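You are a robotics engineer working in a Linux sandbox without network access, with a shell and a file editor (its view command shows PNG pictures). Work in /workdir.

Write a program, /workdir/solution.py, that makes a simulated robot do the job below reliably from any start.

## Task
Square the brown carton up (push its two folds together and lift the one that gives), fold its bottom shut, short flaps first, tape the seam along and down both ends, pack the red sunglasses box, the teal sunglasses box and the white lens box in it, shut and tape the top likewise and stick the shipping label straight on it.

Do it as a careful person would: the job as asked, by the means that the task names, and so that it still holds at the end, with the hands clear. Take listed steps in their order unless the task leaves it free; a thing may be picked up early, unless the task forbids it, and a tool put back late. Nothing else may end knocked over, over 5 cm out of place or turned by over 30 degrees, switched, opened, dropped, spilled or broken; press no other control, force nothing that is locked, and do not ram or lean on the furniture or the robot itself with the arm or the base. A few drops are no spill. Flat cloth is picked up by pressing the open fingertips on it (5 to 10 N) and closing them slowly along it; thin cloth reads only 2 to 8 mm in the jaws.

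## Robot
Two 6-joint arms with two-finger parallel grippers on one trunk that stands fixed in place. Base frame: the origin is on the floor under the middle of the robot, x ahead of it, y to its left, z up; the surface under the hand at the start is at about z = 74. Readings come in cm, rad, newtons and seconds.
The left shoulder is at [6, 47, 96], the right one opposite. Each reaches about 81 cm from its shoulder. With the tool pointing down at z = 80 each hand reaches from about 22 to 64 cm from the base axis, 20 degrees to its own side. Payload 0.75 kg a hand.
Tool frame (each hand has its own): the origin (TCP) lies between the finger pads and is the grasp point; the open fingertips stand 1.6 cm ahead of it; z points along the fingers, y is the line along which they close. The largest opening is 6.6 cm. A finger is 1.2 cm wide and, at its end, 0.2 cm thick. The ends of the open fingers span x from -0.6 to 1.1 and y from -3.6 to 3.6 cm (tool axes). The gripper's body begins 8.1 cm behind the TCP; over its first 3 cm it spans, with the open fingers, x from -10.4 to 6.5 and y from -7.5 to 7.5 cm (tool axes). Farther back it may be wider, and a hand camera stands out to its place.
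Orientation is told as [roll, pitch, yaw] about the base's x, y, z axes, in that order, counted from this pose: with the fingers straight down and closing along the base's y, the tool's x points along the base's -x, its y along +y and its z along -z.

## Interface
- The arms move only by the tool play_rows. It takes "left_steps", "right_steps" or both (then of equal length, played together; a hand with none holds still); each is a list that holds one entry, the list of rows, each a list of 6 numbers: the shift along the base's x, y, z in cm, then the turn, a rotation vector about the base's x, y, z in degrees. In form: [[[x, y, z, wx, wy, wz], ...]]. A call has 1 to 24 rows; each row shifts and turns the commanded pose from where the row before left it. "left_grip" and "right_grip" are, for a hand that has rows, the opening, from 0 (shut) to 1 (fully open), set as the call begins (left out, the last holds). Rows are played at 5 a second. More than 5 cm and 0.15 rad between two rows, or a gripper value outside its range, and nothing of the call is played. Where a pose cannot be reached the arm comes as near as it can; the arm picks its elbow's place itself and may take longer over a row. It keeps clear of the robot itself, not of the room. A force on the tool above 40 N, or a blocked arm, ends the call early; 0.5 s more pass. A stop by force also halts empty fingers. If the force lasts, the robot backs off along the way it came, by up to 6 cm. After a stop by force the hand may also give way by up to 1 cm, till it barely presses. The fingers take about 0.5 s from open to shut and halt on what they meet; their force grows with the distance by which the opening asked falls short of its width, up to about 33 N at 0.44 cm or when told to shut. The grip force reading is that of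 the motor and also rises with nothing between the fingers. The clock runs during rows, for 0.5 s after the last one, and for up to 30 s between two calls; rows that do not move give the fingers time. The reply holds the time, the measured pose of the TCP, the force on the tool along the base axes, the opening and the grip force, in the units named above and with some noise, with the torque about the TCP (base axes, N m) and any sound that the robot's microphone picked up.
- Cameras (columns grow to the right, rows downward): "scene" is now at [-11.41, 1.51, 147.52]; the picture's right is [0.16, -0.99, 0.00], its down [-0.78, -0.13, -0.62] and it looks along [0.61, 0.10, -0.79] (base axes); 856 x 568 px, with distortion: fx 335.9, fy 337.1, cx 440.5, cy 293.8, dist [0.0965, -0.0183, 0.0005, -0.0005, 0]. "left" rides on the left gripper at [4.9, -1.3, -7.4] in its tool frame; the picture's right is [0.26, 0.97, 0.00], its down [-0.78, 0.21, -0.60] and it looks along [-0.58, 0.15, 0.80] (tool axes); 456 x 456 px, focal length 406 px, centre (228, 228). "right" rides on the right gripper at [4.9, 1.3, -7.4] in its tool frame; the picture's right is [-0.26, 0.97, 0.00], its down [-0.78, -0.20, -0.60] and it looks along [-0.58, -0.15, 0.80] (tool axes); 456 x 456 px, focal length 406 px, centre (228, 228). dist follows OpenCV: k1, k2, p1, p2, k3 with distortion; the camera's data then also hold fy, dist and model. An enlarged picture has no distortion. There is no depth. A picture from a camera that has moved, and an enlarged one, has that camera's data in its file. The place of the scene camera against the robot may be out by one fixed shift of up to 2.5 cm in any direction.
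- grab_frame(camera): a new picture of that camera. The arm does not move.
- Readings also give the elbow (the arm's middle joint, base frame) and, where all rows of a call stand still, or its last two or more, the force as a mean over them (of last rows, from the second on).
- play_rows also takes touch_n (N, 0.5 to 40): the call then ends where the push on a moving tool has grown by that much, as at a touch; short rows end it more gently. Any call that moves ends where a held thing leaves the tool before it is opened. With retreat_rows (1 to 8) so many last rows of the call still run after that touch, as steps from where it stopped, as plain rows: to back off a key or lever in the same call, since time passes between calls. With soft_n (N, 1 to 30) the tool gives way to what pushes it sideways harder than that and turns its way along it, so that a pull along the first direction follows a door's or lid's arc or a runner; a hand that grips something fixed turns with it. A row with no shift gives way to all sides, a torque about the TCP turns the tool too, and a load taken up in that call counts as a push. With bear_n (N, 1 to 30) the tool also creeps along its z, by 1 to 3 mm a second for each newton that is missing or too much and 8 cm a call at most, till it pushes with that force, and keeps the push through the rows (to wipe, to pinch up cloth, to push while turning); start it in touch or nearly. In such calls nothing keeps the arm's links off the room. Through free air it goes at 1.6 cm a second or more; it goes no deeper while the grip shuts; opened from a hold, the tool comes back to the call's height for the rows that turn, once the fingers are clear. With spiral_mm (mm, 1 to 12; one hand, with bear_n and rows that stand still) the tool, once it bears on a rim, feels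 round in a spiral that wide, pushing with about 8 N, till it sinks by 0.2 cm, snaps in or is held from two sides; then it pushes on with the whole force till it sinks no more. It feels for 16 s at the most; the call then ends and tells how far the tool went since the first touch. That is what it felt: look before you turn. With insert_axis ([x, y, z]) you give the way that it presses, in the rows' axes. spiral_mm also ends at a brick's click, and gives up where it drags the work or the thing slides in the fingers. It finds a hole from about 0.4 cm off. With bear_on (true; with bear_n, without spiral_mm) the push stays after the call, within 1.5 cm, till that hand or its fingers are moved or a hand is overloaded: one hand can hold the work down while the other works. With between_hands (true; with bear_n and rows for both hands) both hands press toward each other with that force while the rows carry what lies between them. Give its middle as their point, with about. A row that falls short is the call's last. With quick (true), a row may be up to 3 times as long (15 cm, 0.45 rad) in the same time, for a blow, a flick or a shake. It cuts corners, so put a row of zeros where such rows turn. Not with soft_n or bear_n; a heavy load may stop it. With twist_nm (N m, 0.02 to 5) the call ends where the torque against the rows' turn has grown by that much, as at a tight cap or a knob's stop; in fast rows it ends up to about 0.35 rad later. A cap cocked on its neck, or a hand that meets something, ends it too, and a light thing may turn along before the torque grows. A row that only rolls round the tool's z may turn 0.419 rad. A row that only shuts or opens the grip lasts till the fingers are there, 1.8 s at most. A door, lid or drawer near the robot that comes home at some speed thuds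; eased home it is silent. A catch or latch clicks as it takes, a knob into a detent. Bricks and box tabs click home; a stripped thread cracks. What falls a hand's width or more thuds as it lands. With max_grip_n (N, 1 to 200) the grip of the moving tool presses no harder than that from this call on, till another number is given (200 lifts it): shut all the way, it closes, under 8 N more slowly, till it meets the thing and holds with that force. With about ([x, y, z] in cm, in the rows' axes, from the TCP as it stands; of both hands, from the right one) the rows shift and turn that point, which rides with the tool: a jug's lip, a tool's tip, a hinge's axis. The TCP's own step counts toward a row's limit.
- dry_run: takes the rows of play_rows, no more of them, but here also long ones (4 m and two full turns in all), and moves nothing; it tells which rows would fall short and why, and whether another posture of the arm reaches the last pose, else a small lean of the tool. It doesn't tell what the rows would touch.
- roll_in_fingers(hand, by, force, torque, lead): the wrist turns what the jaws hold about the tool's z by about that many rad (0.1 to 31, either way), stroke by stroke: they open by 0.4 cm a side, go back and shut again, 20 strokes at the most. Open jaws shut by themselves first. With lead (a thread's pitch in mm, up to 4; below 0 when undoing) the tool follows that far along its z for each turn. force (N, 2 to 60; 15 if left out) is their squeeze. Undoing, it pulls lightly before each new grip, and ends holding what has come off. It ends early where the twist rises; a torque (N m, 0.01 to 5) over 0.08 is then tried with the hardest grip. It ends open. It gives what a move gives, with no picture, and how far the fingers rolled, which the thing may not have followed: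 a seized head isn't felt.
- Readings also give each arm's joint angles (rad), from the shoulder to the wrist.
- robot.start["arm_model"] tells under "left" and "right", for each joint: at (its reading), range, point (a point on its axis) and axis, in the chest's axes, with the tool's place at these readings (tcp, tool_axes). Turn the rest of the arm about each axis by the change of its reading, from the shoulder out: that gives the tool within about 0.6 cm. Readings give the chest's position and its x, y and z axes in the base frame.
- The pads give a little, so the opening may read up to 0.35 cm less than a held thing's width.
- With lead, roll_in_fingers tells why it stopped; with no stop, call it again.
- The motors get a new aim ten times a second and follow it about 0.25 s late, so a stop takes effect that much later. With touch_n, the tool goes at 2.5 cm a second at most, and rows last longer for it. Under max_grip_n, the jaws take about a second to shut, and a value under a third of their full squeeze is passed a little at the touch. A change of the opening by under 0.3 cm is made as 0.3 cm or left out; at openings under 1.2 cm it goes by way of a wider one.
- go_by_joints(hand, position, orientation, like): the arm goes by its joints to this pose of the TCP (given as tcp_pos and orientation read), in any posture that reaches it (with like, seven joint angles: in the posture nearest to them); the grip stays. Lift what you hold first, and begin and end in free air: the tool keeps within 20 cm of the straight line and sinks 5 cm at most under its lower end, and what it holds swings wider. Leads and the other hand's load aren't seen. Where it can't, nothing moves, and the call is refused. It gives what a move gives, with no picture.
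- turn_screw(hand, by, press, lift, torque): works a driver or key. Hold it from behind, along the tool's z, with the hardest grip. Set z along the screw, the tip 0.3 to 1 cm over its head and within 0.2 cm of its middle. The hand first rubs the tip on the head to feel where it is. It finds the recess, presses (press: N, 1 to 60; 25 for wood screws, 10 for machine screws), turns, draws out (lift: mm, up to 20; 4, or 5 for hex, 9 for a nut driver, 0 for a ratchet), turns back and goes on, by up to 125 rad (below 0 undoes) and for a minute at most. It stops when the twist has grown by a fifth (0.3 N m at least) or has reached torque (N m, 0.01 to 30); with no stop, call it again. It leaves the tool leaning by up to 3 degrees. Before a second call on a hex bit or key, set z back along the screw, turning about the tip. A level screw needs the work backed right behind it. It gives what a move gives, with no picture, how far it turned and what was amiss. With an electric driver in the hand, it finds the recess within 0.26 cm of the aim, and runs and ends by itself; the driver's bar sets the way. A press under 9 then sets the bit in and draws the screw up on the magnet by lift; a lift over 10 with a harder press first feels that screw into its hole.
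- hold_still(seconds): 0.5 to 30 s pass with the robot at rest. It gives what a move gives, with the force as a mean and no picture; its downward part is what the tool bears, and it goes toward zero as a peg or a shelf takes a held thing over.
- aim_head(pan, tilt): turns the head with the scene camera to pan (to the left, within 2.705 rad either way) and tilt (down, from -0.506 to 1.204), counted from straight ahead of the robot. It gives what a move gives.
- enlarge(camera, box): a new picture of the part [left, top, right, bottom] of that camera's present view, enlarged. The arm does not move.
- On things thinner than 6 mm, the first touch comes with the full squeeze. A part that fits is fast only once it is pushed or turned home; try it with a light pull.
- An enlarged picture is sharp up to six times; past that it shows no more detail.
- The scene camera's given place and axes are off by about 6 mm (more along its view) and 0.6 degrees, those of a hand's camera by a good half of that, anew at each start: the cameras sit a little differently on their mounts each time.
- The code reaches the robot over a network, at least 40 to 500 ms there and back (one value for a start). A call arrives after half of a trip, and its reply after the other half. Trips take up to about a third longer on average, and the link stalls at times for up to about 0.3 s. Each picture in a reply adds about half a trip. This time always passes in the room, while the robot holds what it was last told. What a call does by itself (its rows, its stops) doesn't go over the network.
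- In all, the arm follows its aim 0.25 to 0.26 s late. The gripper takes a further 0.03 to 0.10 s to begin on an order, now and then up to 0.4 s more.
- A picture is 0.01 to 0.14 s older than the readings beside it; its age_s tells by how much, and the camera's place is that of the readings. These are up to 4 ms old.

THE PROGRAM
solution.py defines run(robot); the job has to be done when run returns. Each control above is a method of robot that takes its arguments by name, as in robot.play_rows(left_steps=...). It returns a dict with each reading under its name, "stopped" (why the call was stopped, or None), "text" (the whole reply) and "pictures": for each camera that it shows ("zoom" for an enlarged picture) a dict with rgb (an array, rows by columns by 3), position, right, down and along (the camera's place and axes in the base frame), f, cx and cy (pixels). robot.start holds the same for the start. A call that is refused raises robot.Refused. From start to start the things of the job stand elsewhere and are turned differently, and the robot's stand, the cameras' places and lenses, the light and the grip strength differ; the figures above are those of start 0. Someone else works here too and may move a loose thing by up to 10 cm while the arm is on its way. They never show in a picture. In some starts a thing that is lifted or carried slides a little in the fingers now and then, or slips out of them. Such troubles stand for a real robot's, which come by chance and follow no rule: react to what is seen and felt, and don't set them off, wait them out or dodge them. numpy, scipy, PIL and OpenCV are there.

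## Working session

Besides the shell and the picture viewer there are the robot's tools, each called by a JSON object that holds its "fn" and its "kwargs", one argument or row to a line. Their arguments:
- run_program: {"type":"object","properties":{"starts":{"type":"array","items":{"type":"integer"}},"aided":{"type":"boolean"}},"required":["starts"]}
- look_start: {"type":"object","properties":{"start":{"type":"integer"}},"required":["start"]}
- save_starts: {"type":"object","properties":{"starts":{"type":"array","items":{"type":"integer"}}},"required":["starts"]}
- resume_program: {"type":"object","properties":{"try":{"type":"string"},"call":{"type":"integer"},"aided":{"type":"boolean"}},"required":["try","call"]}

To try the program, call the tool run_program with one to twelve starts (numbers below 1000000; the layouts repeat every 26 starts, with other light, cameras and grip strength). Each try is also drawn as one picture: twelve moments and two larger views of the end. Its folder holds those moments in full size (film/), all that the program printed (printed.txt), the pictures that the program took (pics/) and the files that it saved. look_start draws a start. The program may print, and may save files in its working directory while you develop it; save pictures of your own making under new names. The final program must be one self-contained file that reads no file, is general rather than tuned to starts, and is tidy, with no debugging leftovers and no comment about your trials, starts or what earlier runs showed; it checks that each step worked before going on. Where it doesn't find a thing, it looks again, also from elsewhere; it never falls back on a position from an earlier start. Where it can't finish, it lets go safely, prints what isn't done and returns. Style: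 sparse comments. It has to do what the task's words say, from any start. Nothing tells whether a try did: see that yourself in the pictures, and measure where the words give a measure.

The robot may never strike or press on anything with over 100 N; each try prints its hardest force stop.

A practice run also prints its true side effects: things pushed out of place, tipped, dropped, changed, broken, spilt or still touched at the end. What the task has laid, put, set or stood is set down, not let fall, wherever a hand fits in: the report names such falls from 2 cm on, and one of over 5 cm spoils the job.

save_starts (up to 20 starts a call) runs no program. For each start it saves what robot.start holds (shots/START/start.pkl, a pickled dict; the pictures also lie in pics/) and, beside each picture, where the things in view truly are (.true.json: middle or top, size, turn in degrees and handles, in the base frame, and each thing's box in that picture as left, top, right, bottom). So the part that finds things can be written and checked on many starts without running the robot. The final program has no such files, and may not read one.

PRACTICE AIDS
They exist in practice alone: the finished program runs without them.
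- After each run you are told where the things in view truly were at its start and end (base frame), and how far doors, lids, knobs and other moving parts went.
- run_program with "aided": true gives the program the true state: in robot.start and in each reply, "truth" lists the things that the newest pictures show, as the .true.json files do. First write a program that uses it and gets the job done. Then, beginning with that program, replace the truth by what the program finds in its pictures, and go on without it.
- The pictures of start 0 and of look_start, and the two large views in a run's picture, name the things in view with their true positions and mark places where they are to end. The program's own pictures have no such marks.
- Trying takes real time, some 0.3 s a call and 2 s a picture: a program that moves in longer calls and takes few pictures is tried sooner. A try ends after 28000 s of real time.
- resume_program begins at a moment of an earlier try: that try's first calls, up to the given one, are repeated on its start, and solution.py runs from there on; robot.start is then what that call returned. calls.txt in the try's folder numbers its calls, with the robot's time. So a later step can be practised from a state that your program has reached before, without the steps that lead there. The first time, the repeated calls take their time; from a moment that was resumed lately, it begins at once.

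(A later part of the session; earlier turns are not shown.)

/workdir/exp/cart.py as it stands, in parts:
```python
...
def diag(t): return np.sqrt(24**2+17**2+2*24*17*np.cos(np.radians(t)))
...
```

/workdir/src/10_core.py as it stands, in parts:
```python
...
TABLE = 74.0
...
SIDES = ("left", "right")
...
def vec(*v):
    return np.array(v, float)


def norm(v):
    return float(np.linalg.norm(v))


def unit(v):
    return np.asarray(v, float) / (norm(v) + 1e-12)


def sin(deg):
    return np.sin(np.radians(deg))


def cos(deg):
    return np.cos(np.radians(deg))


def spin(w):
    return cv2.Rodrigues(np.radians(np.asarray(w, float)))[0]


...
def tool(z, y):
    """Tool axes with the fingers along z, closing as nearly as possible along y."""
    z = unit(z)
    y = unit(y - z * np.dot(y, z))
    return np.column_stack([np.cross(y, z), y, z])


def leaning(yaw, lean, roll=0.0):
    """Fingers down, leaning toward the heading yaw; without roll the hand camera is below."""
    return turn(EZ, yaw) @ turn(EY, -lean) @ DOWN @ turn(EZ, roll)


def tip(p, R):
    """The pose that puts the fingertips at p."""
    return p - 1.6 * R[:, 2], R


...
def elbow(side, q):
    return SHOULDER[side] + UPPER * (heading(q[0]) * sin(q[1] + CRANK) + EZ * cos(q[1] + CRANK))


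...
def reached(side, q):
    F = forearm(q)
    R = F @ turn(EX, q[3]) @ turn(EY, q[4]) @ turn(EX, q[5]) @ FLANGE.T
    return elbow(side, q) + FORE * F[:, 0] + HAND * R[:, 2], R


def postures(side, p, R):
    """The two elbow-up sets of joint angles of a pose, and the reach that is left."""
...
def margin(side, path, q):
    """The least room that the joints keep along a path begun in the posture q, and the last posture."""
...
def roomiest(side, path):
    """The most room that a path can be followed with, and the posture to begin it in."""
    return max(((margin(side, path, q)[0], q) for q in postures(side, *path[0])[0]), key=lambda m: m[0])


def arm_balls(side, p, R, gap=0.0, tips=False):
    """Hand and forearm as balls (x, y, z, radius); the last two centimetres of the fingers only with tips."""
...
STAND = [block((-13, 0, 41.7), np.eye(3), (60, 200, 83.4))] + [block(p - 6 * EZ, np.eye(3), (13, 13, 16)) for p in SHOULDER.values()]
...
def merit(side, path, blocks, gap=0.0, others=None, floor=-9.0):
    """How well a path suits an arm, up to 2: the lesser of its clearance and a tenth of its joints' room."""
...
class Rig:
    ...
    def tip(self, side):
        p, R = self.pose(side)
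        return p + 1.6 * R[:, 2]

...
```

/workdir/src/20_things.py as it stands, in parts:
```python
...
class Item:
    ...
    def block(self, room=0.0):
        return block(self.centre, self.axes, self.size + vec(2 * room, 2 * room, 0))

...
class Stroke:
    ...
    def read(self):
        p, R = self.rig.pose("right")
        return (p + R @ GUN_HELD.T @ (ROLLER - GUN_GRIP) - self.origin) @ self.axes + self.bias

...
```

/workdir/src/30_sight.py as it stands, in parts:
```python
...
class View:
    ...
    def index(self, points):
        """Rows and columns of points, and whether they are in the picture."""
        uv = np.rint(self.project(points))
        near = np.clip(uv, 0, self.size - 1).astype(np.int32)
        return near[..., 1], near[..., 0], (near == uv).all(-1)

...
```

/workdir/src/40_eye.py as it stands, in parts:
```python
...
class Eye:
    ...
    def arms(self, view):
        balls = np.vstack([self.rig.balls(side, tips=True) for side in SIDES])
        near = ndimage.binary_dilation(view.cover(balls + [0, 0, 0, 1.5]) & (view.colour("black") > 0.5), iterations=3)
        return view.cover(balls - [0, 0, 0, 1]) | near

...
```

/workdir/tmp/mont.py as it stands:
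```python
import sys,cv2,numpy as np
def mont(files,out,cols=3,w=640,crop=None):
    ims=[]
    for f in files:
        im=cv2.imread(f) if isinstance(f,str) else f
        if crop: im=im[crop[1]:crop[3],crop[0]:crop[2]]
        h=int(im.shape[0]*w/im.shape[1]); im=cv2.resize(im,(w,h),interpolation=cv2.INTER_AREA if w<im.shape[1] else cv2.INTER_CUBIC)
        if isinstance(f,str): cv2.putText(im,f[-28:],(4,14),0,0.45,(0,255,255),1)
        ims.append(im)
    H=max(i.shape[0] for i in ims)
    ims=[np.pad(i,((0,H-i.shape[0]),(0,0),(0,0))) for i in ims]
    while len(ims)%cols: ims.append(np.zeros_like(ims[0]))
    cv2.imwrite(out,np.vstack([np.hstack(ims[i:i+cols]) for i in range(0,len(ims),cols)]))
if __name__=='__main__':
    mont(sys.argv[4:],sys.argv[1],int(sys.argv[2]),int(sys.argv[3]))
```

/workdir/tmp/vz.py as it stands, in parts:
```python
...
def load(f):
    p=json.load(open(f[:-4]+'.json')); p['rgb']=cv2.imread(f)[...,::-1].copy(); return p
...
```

View /workdir/runs/078_start4/film.png

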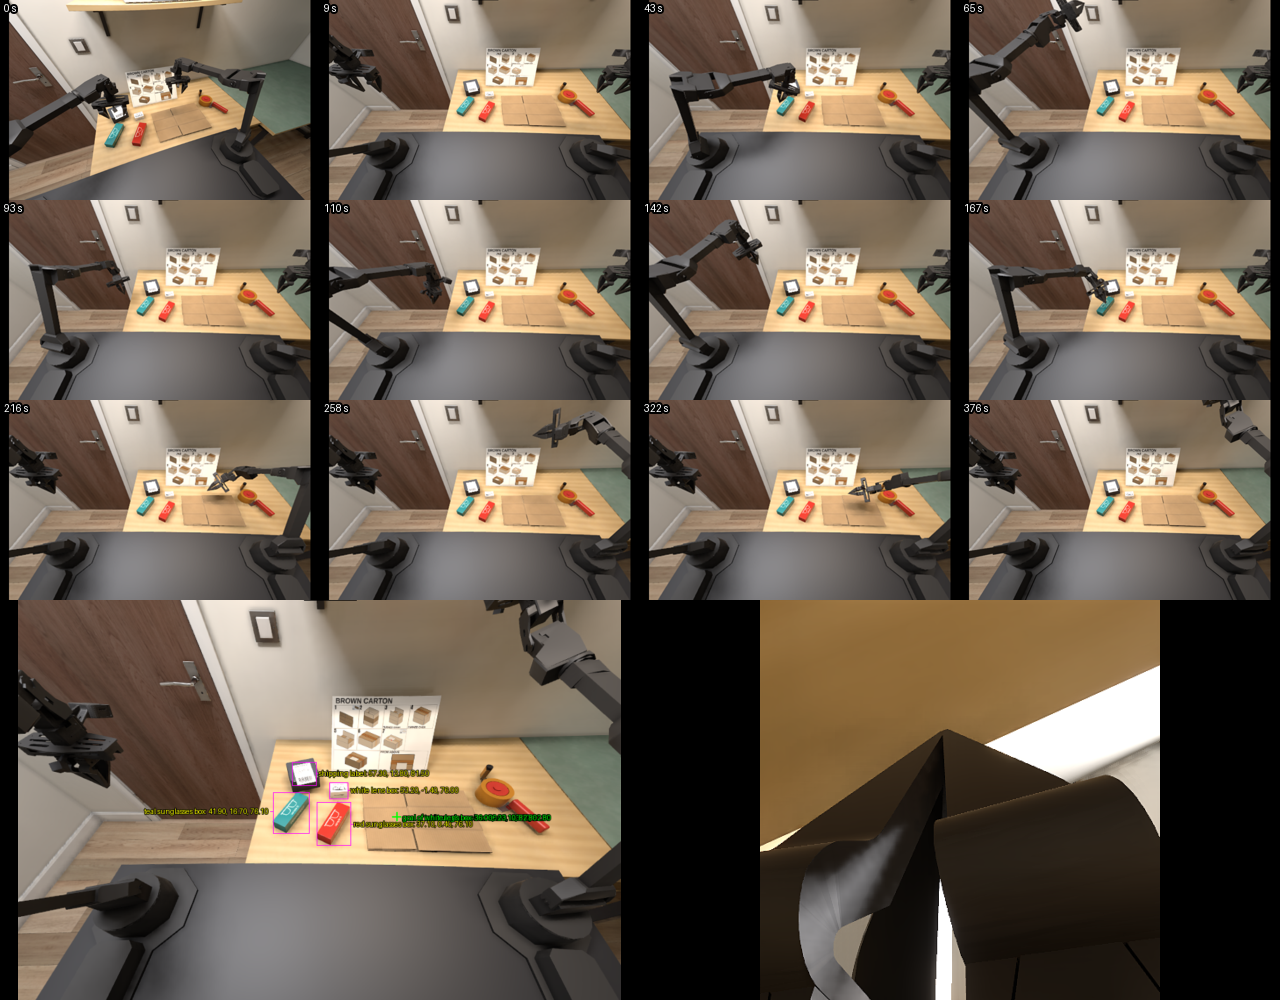

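```bash
cd /workdir; cat runs/078_start4/printed.txt | tail -12; cat shots/4/pics/*scene.true.json | head -c 2500
```

```text
  File "solution.py", line 2018, in run
    rig.travel(side, [pose], blocks, 0)
    ~~~~~~~~~~^^^^^^^^^^^^^^^^^^^^^^^^^
  File "solution.py", line 345, in travel
    return self.route(side, path, blocks, gap)
           ~~~~~~~~~~^^^^^^^^^^^^^^^^^^^^^^^^^
  File "solution.py", line 411, in route
    self.hop(side, b)
    ~~~~~~~~^^^^^^^^^
  File "solution.py", line 337, in hop
    raise (Slipped if "left the tool" in self.state["stopped"] else Trouble)(self.state["stopped"])
<run_path>.Trouble: stopped (right hand): the force on the tool passed its limit at 72 N (the readings are from after the stop); the commanded pose is now the measured one
{"time_s": 0.0, "things": [{"name": "red sunglasses box", "centre": [37.1, 0.4, 76.1], "size": [16.0, 5.4, 4.2], "yaw": -27.0, "tilt": 0, "foot_top_z": [74.0, 78.2], "box": [348, 347, 392, 416]}, {"name": "brown carton inside", "top": [36.0, -23.1, 82.8], "size": [22.8, 15.8], "yaw": -90.0}, {"name": "teal sunglasses box", "centre": [41.9, 16.7, 76.1], "size": [16.0, 5.4, 4.2], "yaw": -28.0, "tilt": 0, "foot_top_z": [74.0, 78.2], "box": [270, 349, 328, 421]}, {"name": "white lens box", "centre": [53.2, -1.4, 76.0], "size": [7.0, 5.0, 4.0], "yaw": 95.0, "tilt": 0, "foot_top_z": [74.0, 78.0], "box": [354, 316, 384, 345]}, {"name": "shipping label", "centre": [57.3, 12.8, 81.5], "size": [7.6, 11.4, 0.0], "yaw": -73.0, "tilt": 0, "foot_top_z": [81.4, 81.6], "box": [289, 301, 332, 340]}, {"name": "brown carton front top flap", "centre": [49.9, -23.2, 74.2], "handles": [[53.3, -23.2, 74.2]], "moves": "turns", "axis": [0.0, -1.0, 0.0], "pivot": [45.6, -23.2, 74.2], "now": 0.0, "shut_open": [90.0, 0.0], "box": [403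, 309, 466, 341]}, {"name": "brown carton left wall", "centre": [40.5, -19.7, 74.9], "moves": "turns", "axis": [-1.0, 0.0, 0.0], "pivot": [40.5, -28.2, 75.0], "now": 2.0, "shut_open": [90.0, 0.0], "box": [409, 330, 479, 375]}, {"name": "brown carton left top flap", "centre": [49.5, -19.7, 74.9], "handles": [[53.0, -19.7, 74.9]], "moves": "turns", "axis": [0.0, 1.0, -0.03], "pivot": [45.2, -19.7, 74.9], "now": 0.0, "shut_open": [90.0, 0.0], "box": [404, 309, 465, 345]}, {"name": "brown carton back wall", "centre": [40.4, -40.2, 75.2], "moves": "turns", "axis": [-1.0, 0.0, 0.0], "pivot": [40.3, -52.2, 75.0], "now": 178.0, "shut_open": [90.0, 0.0], "box": [465, 309, 560, 358]}, {"name": "brown carton back top flap", "centre": [49.8, -40.2, 75.2], "handles": [[53.3, -40.2, 75.2]], "moves": "turns", "axis": [0.0, 1.0, 0.0], "pivot": [45.5, -40.2, 75.2], "now": 0.0, "shut_open": [90.0, 0.0], "box": [457, 291, 538, 328]}, {"name": "brown carton front bottom flap", "centre": [31.1, -23.1, 74.2], "handles": [[27.6, -19.2, 74.2]], "moves": "turns", "axis": [0.0, 1.0, 0.0], "pivot": [35.4, -23.1, 74.2], "now": 0.0, "shut_open": [90.0, 0.0], "box": [421, 358, 518, 407]}, {"name": "brown carton left bottom flap", "centre": [31.5, -19.6, 74.9], "handles": [[28.0, -22.3, 75.0]], "moves": "turns", "axis": [0.0, -1.0, 0.03], "pivot": [35.8, -19.6, 74.9], "now": 0.0, "shut_open": [90.0, 0.0], "box": [419, 356, 492, 404]}, {"name": "brown carton back bottom flap", "centre"
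```

```bash
cd /workdir; python3 tmp/mont.py out 4 480 shots/{0,1,2,3,4,5,6,7,8,9,10,11}/pics/*scene.png; ls tmp/m.png
```

```text
tmp/m.pngTraceback (most recent call last):
  File "/workdir/tmp/mont.py", line 15, in <module>
    mont(sys.argv[4:],sys.argv[1],int(sys.argv[2]),int(sys.argv[3]))
    ~~~~^^^^^^^^^^^^^^^^^^^^^^^^^^^^^^^^^^^^^^^^^^^^^^^^^^^^^^^^^^^^
  File "/workdir/tmp/mont.py", line 13, in mont
    cv2.imwrite(out,np.vstack([np.hstack(ims[i:i+cols]) for i in range(0,len(ims),cols)]))
    ~~~~~~~~~~~^^^^^^^^^^^^^^^^^^^^^^^^^^^^^^^^^^^^^^^^^^^^^^^^^^^^^^^^^^^^^^^^^^^^^^^^^^^
cv2.error: OpenCV(4.12.0) /io/opencv/modules/imgcodecs/src/loadsave.cpp:1051: error: (-2:Unspecified error) could not find a writer for the specified extension in function 'imwrite_'
```

```bash
cd /workdir; python3 tmp/mont.py tmp/m.png 4 450 shots/{0,1,2,3,4,5,6,7,8,9,10,11}/pics/*scene.png
```

```text
(no output)
```

View /workdir/tmp/m.png

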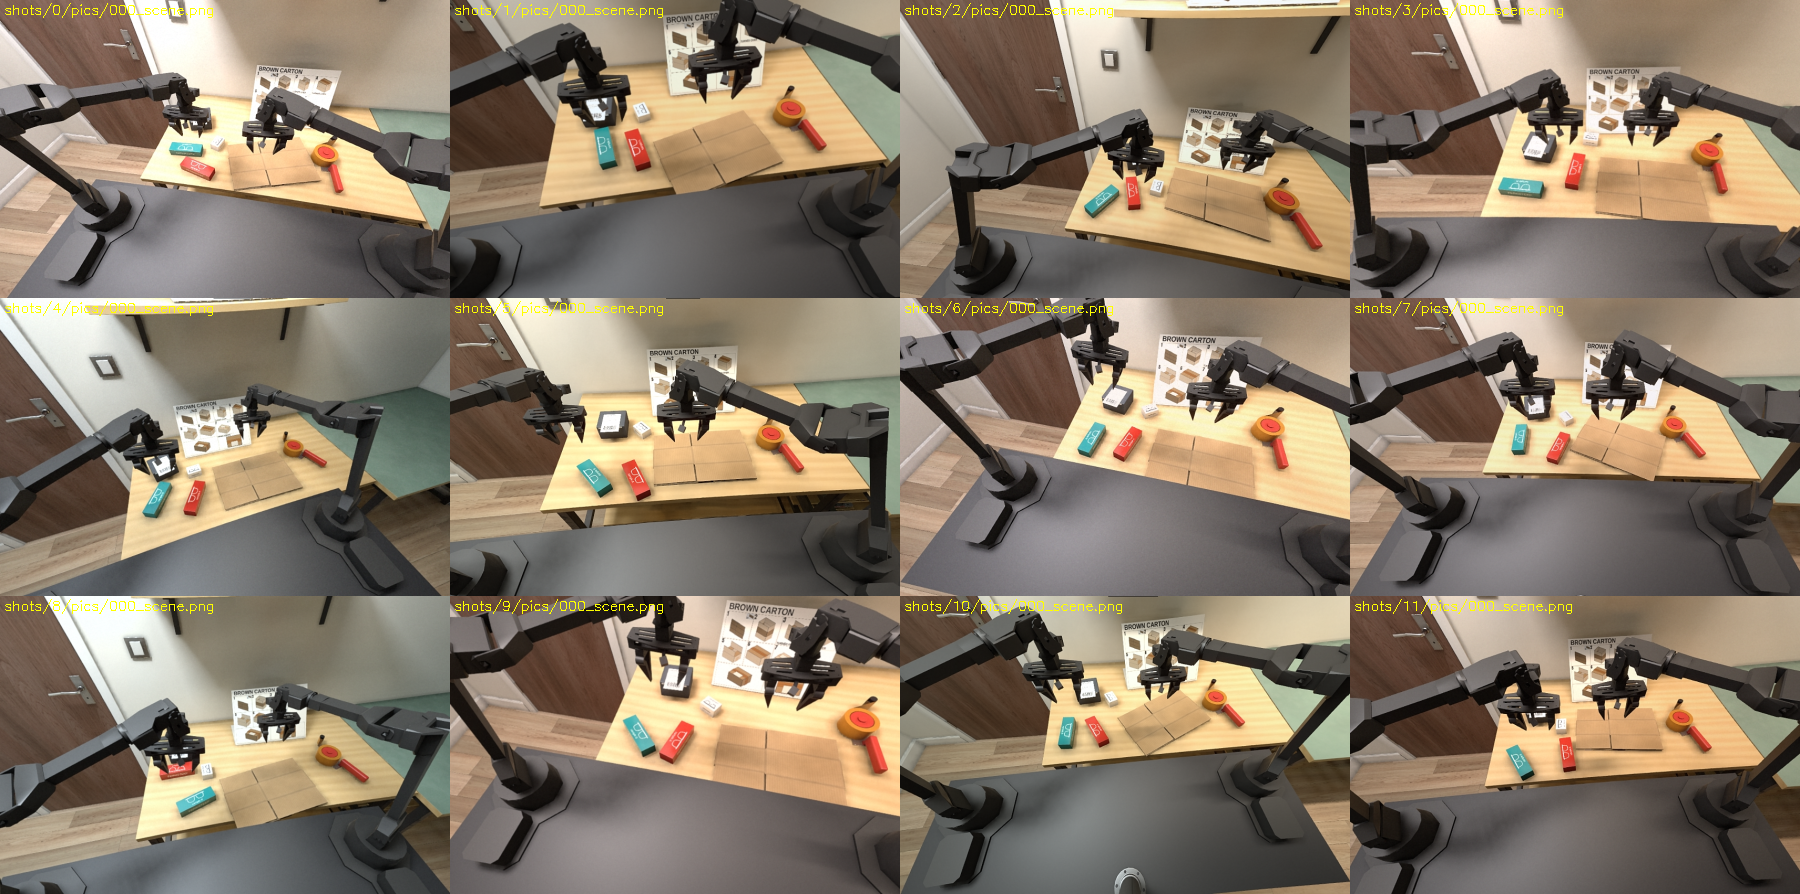

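```bash
cd /workdir; cat tmp/vz.py; cat > tmp/k1.py <<'EOF'
exec(open('/workdir/tmp/vz.py').read())
np.set_printoptions(legacy="1.25",suppress=True,precision=2,linewidth=200)
D=pickle.load(open('runs/078_start3/arms.pkl','rb'))
c0=vec(-0.53,-1.78,1.05,-0.42,0.02,0.79)
def px(p,view,c):
    o,ax,f,cen=view; d=(p-o-c[:3])@(spin(c[3:])@ax); return d[:2]/d[2]*f+cen, d[2]/f[0]
for d in D:
    p,R=d['pose']; p2,R2=reached(d['side'],d['q']); t=p+1.6*R[:,2]
    uv,s=px(t,d['view'],c0)
    o,ax,f,cen=d['view']
    e=(d['pixel']-uv)*s; e3=ax[:,:2]@e
    print(d['side'][0],t.round(),d['q'].round(),'model',(p2-p).round(1),'err img',e.round(1),'tool',(e3@R).round(1))
EOF
python3 tmp/k1.py
```

```text
import sys, json, glob, time, pickle, os
exec("".join(open(f).read() for f in sorted(glob.glob('/workdir/src/[1-4]*.py'))))
np.set_printoptions(suppress=True,precision=2,linewidth=200)
def note(*a): print("  ",*a)
def load(f):
    p=json.load(open(f[:-4]+'.json')); p['rgb']=cv2.imread(f)[...,::-1].copy(); return p
def draw(view, shape, q, im=None, col=(0,255,0), s=1):
    im=view.rgb[...,::-1].astype(np.uint8).copy() if im is None else im
    for c,u,v in shape(q[None])[0][0]:
        cv2.polylines(im,[np.rint(16*s*view.project(np.array([c+u+v,c+u-v,c-u-v,c-u+v]))).astype(np.int32)],True,col,1,cv2.LINE_AA,4)
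    return im
def tiles(ims, cols, w=428):
    ims=[cv2.resize(i,(w,w*2//3),interpolation=cv2.INTER_AREA) for i in ims]; ims+=[0*ims[0]]*(-len(ims)%cols)
    cv2.imwrite('/workdir/tmp/m.png',np.vstack([np.hstack(ims[i:i+cols]) for i in range(0,len(ims),cols)]))
l [36.  3. 97.] [-34.  27.  99.  95. -67. -19.] model [ 0.  -0.  -0.1] err img [0.2 1.7] tool [-0.1 -1.5  0.9]
l [45. 31. 85.] [-12.  32.  87. -22.  79. 144.] model [ 0.  -0.  -0.1] err img [0.6 1. ] tool [-0.6  0.1  1. ]
l [31. 32. 93.] [-28.  10. 104.  -4.  92. -49.] model [ 0.  0. -0.] err img [0.6 0.8] tool [ 0.6 -0.5  0.6]
l [40. -7. 94.] [ -48.   30.   92. -102.   30.  -15.] model [-0.  -0.1  0. ] err img [0.6 1.1] tool [0.4 0.9 0.7]
l [38.  2. 92.] [-52.  39.  55.  -5.  82. -62.] model [ 0.  -0.  -0.1] err img [ 0.9 -0.3] tool [-0.1 -1.  -0.1]
l [45.  6. 88.] [-32.  32. 109.  66. -47.   8.] model [ 0.1 -0.   0. ] err img [0.8 1.3] tool [-0.5 -1.2  0.8]
l [40. 27. 88.] [-17.  25.  93. -24.  81. 140.] model [ 0.   0.  -0.1] err img [0.3 0.4] tool [-0.3  0.1  0.5]
l [37. 30. 95.] [-21.   2. 107. -13.  71. 124.] model [ 0.  -0.  -0.1] err img [4.2 1.7] tool [-3.4  2.3  1.9]
l [43. 20. 95.] [-19.   9. 110. -55.  52. 146.] model [ 0.1  0.  -0. ] err img [0.2 0.5] tool [-0.2 -0.3  0.3]
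r [ 47. -28.  87.] [   4.   32.   94. -128.  -75.   21.] model [ 0.   0.  -0.1] err img [ 0.1 -0.9] tool [ 0.2 -0.7 -0.6]
r [ 45. -31.  95.] [   0.    8.  113. -122.  -62.   22.] model [ 0.1  0.  -0. ] err img [ 0.3 -0.9] tool [ 0.3 -0.8 -0.5]
r [ 47. -21.  87.] [  23.   30.   83.   24.   70. -136.] model [-0.  0. -0.] err img [ 0.3 -0.1] tool [ 0.2  0.2 -0.2]
r [ 46. -15.  96.] [ 19.  20. 103.  75.  56.  20.] model [ 0.   0.1 -0.1] err img [ 0.2 -0.6] tool [-0.2  0.5 -0.3]
r [32. -9. 95.] [  45.   41.   53.   26.  111. -123.] model [-0.  -0.  -0.1] err img [ 0.7 -0.3] tool [ 0.2  0.6 -0.3]
r [41. -5. 96.] [  29.   42.   70.   70.   85. -146.] model [-0.   0.  -0.1] err img [ 0.5 -0.6] tool [-0.  -0.1 -0.7]
r [44.  3. 87.] [  39.   45.   70.   61.   51. -141.] model [ 0.  -0.  -0.1] err img [ 0.4 -0.3] tool [ 0.2 -0.1 -0.5]
r [ 42. -27.  89.] [  5.  14. 126.  77.  54.   5.] model [0.1 0.  0. ] err img [ 0.  -0.7] tool [-0.1  0.7 -0.2]
r [ 46. -23.  90.] [21. 31. 77. 22. 81. 44.] model [ 0.  0. -0.] err img [0.2 0. ] tool [-0.1 -0.1 -0. ]
r [ 32. -17.  93.] [  38.   33.   73.   22.  107. -129.] model [ 0.  0. -0.] err img [ 0.5 -0.4] tool [ 0.2  0.5 -0.3]
r [ 44. -19.  96.] [  12.   19.  108. -102.  -70.   12.] model [ 0.1 -0.  -0. ] err img [ 0.4 -0.9] tool [ 0.2 -0.8 -0.6]
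r [39.  5. 88.] [45. 36. 93. 97. 37. 14.] model [ 0.  0. -0.] err img [ 0.1 -0.5] tool [-0.1  0.5 -0.2]
r [ 34. -28.  86.] [  20.   12.  116. -155.  -63. -137.] model [ 0.  0. -0.] err img [-0.4 -0.6] tool [ 0.   0.6 -0.3]
r [33. -5. 90.] [  38.   27.   96. -123.  -63.   39.] model [ 0.   0.  -0.1] err img [ 0.2 -0.9] tool [ 0.2 -0.5 -0.8]
r [ 46. -17.  87.] [  21.   28.   98. -125.  -54. -151.] model [ 0.   0.  -0.1] err img [-0.  -0.9] tool [-0.2  0.7 -0.4]
```

```bash
cd /workdir; cat > tmp/k2.py <<'EOF'
exec(open('/workdir/tmp/vz.py').read())
np.set_printoptions(legacy="1.25",suppress=True,precision=2,linewidth=200)
D=pickle.load(open('runs/078_start3/arms.pkl','rb')); D.pop(7)
c0=vec(-0.53,-1.78,1.05,-0.42,0.02,0.79)
def px(p,view,c):
    o,ax,f,cen=view; d=(p-o-c[:3])@(spin(c[3:])@ax); return d[:2]/d[2]*f+cen, d[2]/f[0]
def torques(side,q):
    # gravity lever per joint (cm * kg)
    def U(q):
        p,R=reached(side,q); e=elbow(side,q); w=p-20*R[:,2]
        return 0.8*(e[2]+96)/2+0.4*e[2]+0.7*(e[2]+w[2])/2+0.8*(w+9*R[:,2]-1.0*R[:,0])[2]
    return np.array([(U(q+0.01*np.eye(6)[i])-U(q))/np.radians(0.01) for i in range(6)])*-0.0981
for d in D: d['t']=torques(d['side'],d['q'])
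def fit(free,sig=2.0,flex=0,play=0,show=False):
    def res(x,raw=False):
        c=c0+x[:6]*free; out=[]
        for d in D:
            k=d['side']=='right'; dq=x[6+6*k:12+6*k]+flex*x[18:24]*d['t']+play*x[24:30]*np.tanh(d['t']/0.05)
            p,R=reached(d['side'],d['q']+dq); uv,s=px(p+1.6*R[:,2],d['view'],c); out.append((d['pixel']-uv)*s)
        out=np.array(out)
        return out if raw else np.r_[out.ravel()/0.1,x[:6]/[1.5,1.5,1.5,.4,.4,.4],x[6:18]/sig,x[18:24]/[1,.3,.3,2,2,2],x[24:]/1]
    x=least_squares(res,np.zeros(30),loss='soft_l1',f_scale=2).x; r=res(x,True)
    print('free',free,'flex',flex,'play',play,'rms',r.std(0),'cam',x[:6]*free,'\n   L',x[6:12],'R',x[12:18],'flex',x[18:24],'play',x[24:])
    if show: print(r.T.round(1))
fit(0,show=True); fit(1); fit(0,flex=1); fit(0,play=1,show=True); fit(1,flex=1,play=1)
print(np.array([d['t'] for d in D]).round(1).T)
EOF
python3 tmp/k2.py
```

```text
free 0 flex 0 play 0 rms [0.14 0.25] cam [0. 0. 0. 0. 0. 0.] 
   L [-1.45 -0.62  0.91  1.29 -1.93 -0.  ] R [-0.62 -0.49  0.25  1.31  1.56 -0.  ] flex [0. 0. 0. 0. 0. 0.] play [0. 0. 0. 0. 0. 0.]
[[ 0.1 -0.   0.2  0.3  0.1 -0.1 -0.2 -0.1  0.  -0.   0.  -0.   0.1  0.1  0.2 -0.1 -0.2  0.1  0.1 -0.  -0.1  0.3 -0.2]
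 [ 0.   0.7  0.6 -0.1 -0.7  0.   0.1 -0.1 -0.1 -0.1 -0.2 -0.1 -0.1  0.   0.1 -0.1  0.1 -0.2 -0.   0.2  0.1  0.1  0.1]]
free 1 flex 0 play 0 rms [0.11 0.18] cam [-0.13  0.54  0.12  0.17 -0.34 -0.86] 
   L [-1.35 -0.67  0.11  1.72 -2.04  0.  ] R [-0.91 -0.83  0.33  1.42  1.36  0.  ] flex [0. 0. 0. 0. 0. 0.] play [0. 0. 0. 0. 0. 0.]
free 0 flex 1 play 0 rms [0.12 0.24] cam [0. 0. 0. 0. 0. 0.] 
   L [-1.16  0.11  1.13  0.97 -1.79  0.  ] R [-0.83  0.08  0.56  1.72  1.43  0.  ] flex [ 0.   -0.   -0.25  0.61 -2.02 -0.  ] play [0. 0. 0. 0. 0. 0.]
free 0 flex 0 play 1 rms [0.13 0.23] cam [0. 0. 0. 0. 0. 0.] 
   L [-1.12  0.15  0.3   1.16 -1.91 -0.  ] R [-0.74 -0.15 -0.16  1.48  1.36 -0.  ] flex [-0.  0.  0. -0.  0. -0.] play [-0.    0.    0.04  0.12 -0.59  0.  ]
[[ 0.1  0.1  0.2  0.3 -0.1 -0.1 -0.1 -0.2 -0.  -0.  -0.   0.   0.   0.   0.2 -0.1 -0.2  0.1  0.1  0.  -0.1  0.3 -0.2]
 [ 0.1  0.5  0.6 -0.1 -0.6  0.1 -0.  -0.2 -0.1 -0.1 -0.2 -0.  -0.1  0.   0.   0.1  0.1 -0.1  0.   0.2  0.1  0.   0. ]]
free 1 flex 1 play 1 rms [0.1  0.16] cam [ 0.08  0.29  0.19  0.31 -0.06 -0.76] 
   L [-1.01  0.7   0.02  1.93 -1.97  0.  ] R [-1.05 -0.02  0.63  1.3   1.37 -0.  ] flex [ 0.   -0.05 -0.25  0.81  0.02  0.  ] play [-0.    0.17  0.16 -0.6  -0.51  0.  ]
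[[-0.  -0.  -0.  -0.  -0.  -0.  -0.  -0.  -0.  -0.  -0.  -0.  -0.  -0.  -0.  -0.  -0.  -0.  -0.  -0.  -0.  -0.  -0. ]
 [ 7.2  7.4  5.3  8.   8.7  7.3  6.8  5.5  7.3  5.2  7.6  6.7  8.5  8.6  9.1  5.3  7.8  7.6  6.3  8.2  5.3  7.2  7.3]
 [ 2.9  2.7  2.8  3.4  3.5  2.6  2.7  3.1  2.6  2.9  3.   3.1  3.   3.1  3.3  2.4  3.2  2.9  2.8  3.1  2.6  2.9  2.9]
 [ 0.6  0.3 -0.   0.2 -0.   0.3  0.3  0.5 -0.5 -0.5 -0.3 -0.4 -0.3 -0.6 -0.5 -0.3 -0.2 -0.3 -0.5 -0.3 -0.2 -0.5 -0.3]
 [ 0.4 -0.3 -0.3 -0.3  0.1  0.5 -0.3 -0.1  0.4  0.2 -0.1 -0.2 -0.3 -0.3 -0.1 -0.3 -0.1 -0.4  0.4 -0.3  0.1  0.2  0.1]
 [ 0.   0.   0.  -0.1 -0.   0.1  0.   0.  -0.  -0.  -0.   0.1  0.  -0.  -0.   0.   0.   0.  -0.1  0.1  0.  -0.   0. ]]
```

```bash
cd /workdir; ls runs/078_start3/pics | head -5; ls runs/078_start3/pics/*zoom.png | wc -l; python3 tmp/mont.py tmp/m.png 8 230 $(ls runs/078_start3/pics/*zoom.png | sed -n '1,20p;31,50p')
```

```text
000_left.json
000_left.png
000_right.json
000_right.png
000_scene.json
66
```

View /workdir/tmp/m.png

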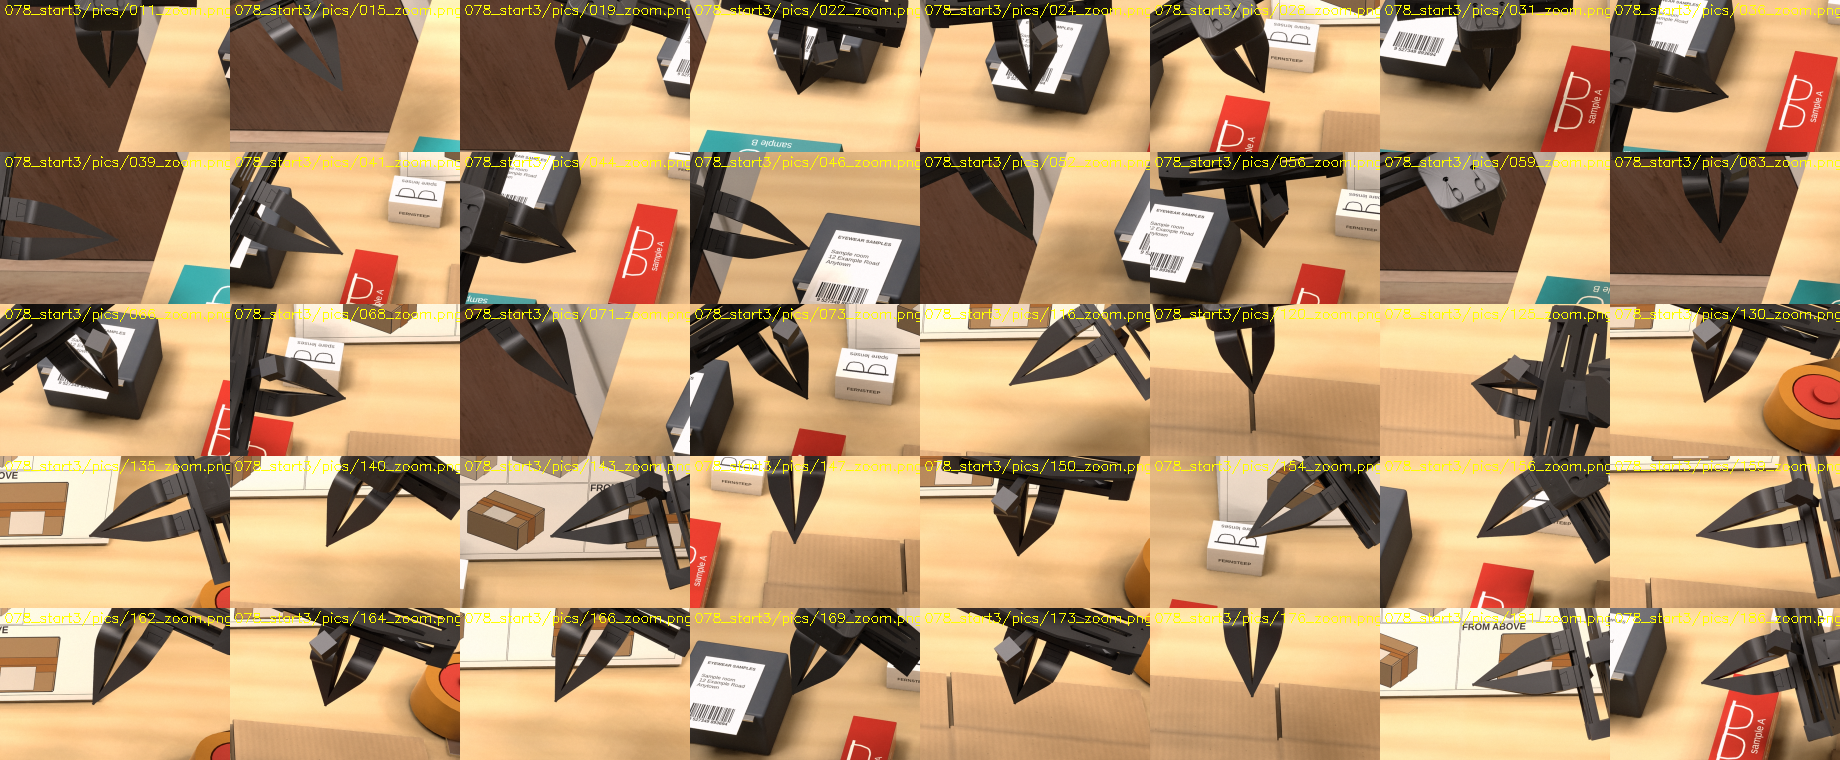

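```bash
cd /workdir; cat > tmp/k3.py <<'EOF'
exec(open('/workdir/tmp/vz.py').read())
np.set_printoptions(legacy="1.25",suppress=True,precision=2,linewidth=200)
o=vec(-11.4,0,147.5); ax=np.c_[vec(0,-1,0),vec(-sin(51.6),0,-cos(51.6)),vec(cos(51.6),0,-sin(51.6))]
def tp(side,q): p,R=reached(side,q); return p+1.6*R[:,2]
def full(side,x): return x[6:12] if side=='left' else x[12:]
def see(side,q,x):
    d=(tp(side,q+full(side,x))-o-x[:3])@(spin(x[3:6])@ax); return d[:2]/d[2]*norm(tp(side,q)-o)
def J(f): return np.array([(f(0.01*e)-f(0*e))/0.01 for e in np.eye(18)]).T
def work(side,q,x):
    p=tp(side,q); ray=spin(x[3:6]).T@(p-o-x[:3]); est=o+ray*(p[2]-o[2])/ray[2]
    return tp(side,q+full(side,x))-p+est-p
dice=np.random.default_rng(0)
blocks=STAND+[block((50,0,TABLE),np.eye(3),(70,200,16)),block((75,0,TABLE),np.eye(3),(20,200,156))]
C=[];W=[]
while len(C)<500:
    side=SIDES[len(C)%2]; p=vec(dice.uniform(24,52),dice.uniform(-50,25),dice.uniform(84,104))
    ray=unit(p-o); g=p+ray*(74-p[2])/ray[2]
    if not(30<g[0]<68 and -70<g[1]<26): continue
    yaw,lean=dice.uniform(-180,180),dice.uniform(0,100); z=leaning(yaw,lean)[:,2]; pose=tip(p,tool(z,np.cross(z,ray)))
    B=arm_balls(side,*pose)[6:]; d=B[:,:3]-p; near=d@ray<0
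    if abs(z@ray)>cos(42) or merit(side,[pose],blocks,floor=1.4)<1.5 or (np.linalg.norm(np.cross(d,ray),axis=1)-B[:,3])[near].min(initial=9)<1.5: continue
    for q in postures(side,*pose)[0]:
        if margin(side,[pose],q)[0]>15 and len(C)%2==SIDES.index(side): C.append((side,q,p,yaw,lean,J(lambda x:see(side,q,x))))
while len(W)<80:
    side=SIDES[len(W)%2]; p=vec(dice.uniform(30,54),dice.uniform(-30,15),dice.uniform(75,98)); pose=tip(p,leaning(dice.uniform(-180,180),dice.uniform(0,60),dice.uniform(0,360)))
    m,q=roomiest(side,[pose])
    if m>10: W.append(J(lambda x:work(side,q,x)))
W=np.array(W); P0=np.diag(1/np.r_[1.5,1.5,1.5,.4,.4,.4,[1.2]*12]**2)
def err(H): S=np.linalg.inv(H); return np.sqrt(np.einsum('nij,jk,nik->i',W,S,W)/len(W))
s=0.2
print('prior',err(P0))
for n in (8,16,24,40): print('random',n,err(P0+sum(c[5].T@c[5] for c in C[:n])/s**2))
H=P0.copy(); pick=[]
for n in range(24):
    c=min(C,key=lambda c:norm(err(H+c[5].T@c[5]/s**2))); H+=c[5].T@c[5]/s**2; pick.append(c); C=[k for k in C if k is not c]
    if n%4==3: print('greedy',n+1,err(H),np.sqrt(np.diag(np.linalg.inv(H))))
for c in sorted(pick,key=lambda c:(c[0],c[1][4]>0,c[1][3])): print(c[0][0],c[2].round(),round(c[3]),round(c[4]),c[1].round())
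for side,p in (('left',vec(32,0,74)),('right',vec(32,-30,74))):
    q=roomiest(side,[tip(p,leaning(0,10))])[1]; j=J(lambda x:tp(side,q+full(side,x))[2:]); H+=j.T@j/0.2**2
print('with touches',err(H))
EOF
time python3 tmp/k3.py
```

```text
prior [2.36 1.9  1.26]
random 8 [0.5  0.27 0.51]
random 16 [0.34 0.18 0.4 ]
random 24 [0.3  0.15 0.36]
random 40 [0.23 0.12 0.28]
greedy 4 [0.55 0.4  0.57] [0.7  0.6  0.72 0.36 0.38 0.37 0.65 0.7  0.95 1.11 1.06 1.2  0.68 0.87 0.85 0.98 1.07 1.2 ]
greedy 8 [0.38 0.21 0.34] [0.46 0.52 0.42 0.3  0.36 0.31 0.29 0.57 0.79 0.43 0.42 1.2  0.41 0.57 0.64 0.55 0.64 1.2 ]
greedy 12 [0.29 0.17 0.27] [0.4  0.43 0.33 0.25 0.34 0.3  0.21 0.49 0.66 0.38 0.31 1.2  0.38 0.43 0.47 0.38 0.53 1.2 ]
greedy 16 [0.24 0.14 0.24] [0.32 0.37 0.26 0.21 0.29 0.24 0.2  0.43 0.57 0.35 0.26 1.2  0.3  0.34 0.29 0.25 0.32 1.2 ]
greedy 20 [0.21 0.12 0.21] [0.29 0.34 0.25 0.2  0.25 0.21 0.17 0.4  0.54 0.29 0.22 1.2  0.27 0.32 0.29 0.25 0.28 1.2 ]
greedy 24 [0.19 0.11 0.19] [0.26 0.27 0.22 0.16 0.23 0.18 0.14 0.32 0.38 0.24 0.22 1.2  0.21 0.27 0.24 0.22 0.25 1.2 ]
l [45. 22. 84.] -53 60 [ -20.   21.  133. -132.   40. -151.]
l [ 24. -22.  92.] -110 71 [-63.  54.  54. -81.  44. 137.]
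l [27. 16. 99.] -110 71 [-22.   3. 128. -76.  76. 158.]
l [ 33. -21.  92.] -91 66 [-61.  52.  56. -72.  29. 129.]
l [ 28.  14. 103.] -154 52 [-35.  20.  82. -45. 105. 123.]
l [34. -4. 84.] -133 36 [-49.  50.  57. -38.  72. 127.]
l [32. 20. 85.] -113 24 [-32.  12. 120. -32.  49. 131.]
l [42. 21. 84.] 176 15 [-33.  33.  82.  -7.  78. 133.]
l [26. 14. 93.] -25 87 [ -89.   17.  145.  114.   79. -135.]
l [ 27. -19. 104.] -41 93 [ -85.   41.   72.  116.   50. -111.]
l [ 35. -21. 102.] -55 97 [ -71.   47.   69.  152.   36. -127.]
l [35. 17. 97.] -34 92 [ -58.   10.  152.  155.   75. -134.]
r [ 40. -34.  92.] 94 61 [ -10.   15.  118. -120.  -79.   10.]
r [ 28. -30. 104.] 74 72 [ -10.  -29.  149. -103.  -76.   19.]
r [35.  1. 85.] 76 54 [ 52.  28. 109. -67. -21.   5.]
r [43. 13. 93.] 67 75 [ 55.  43.  78. -38. -20. -13.]
r [32.  3. 94.] 56 75 [  67.   20.  118. -160.   34.  128.]
r [ 27. -45.  94.] -98 78 [  44.   20.  124.  -39.  107. -158.]
r [ 33. -43. 101.] -122 43 [  25.    7.  100.  -23.  110. -144.]
r [ 29. -20.  99.] -164 33 [  42.   21.   78.   15.  111. -124.]
r [ 51. -50.  86.] 64 22 [ -14.   23.   99.   26.   56. -155.]
r [ 24. -41. 102.] 115 46 [ -18.  -16.  124.   33.  105. -146.]
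r [ 51. -18.  85.] 92 31 [  22.   36.   80.   35.   58. -139.]
r [24. 18. 95.] 97 66 [  65.   36.   78.   85.   28. -140.]
with touches [0.17 0.1  0.15]
real	0m8.716s
user	0m8.526s
sys	0m0.107s
```

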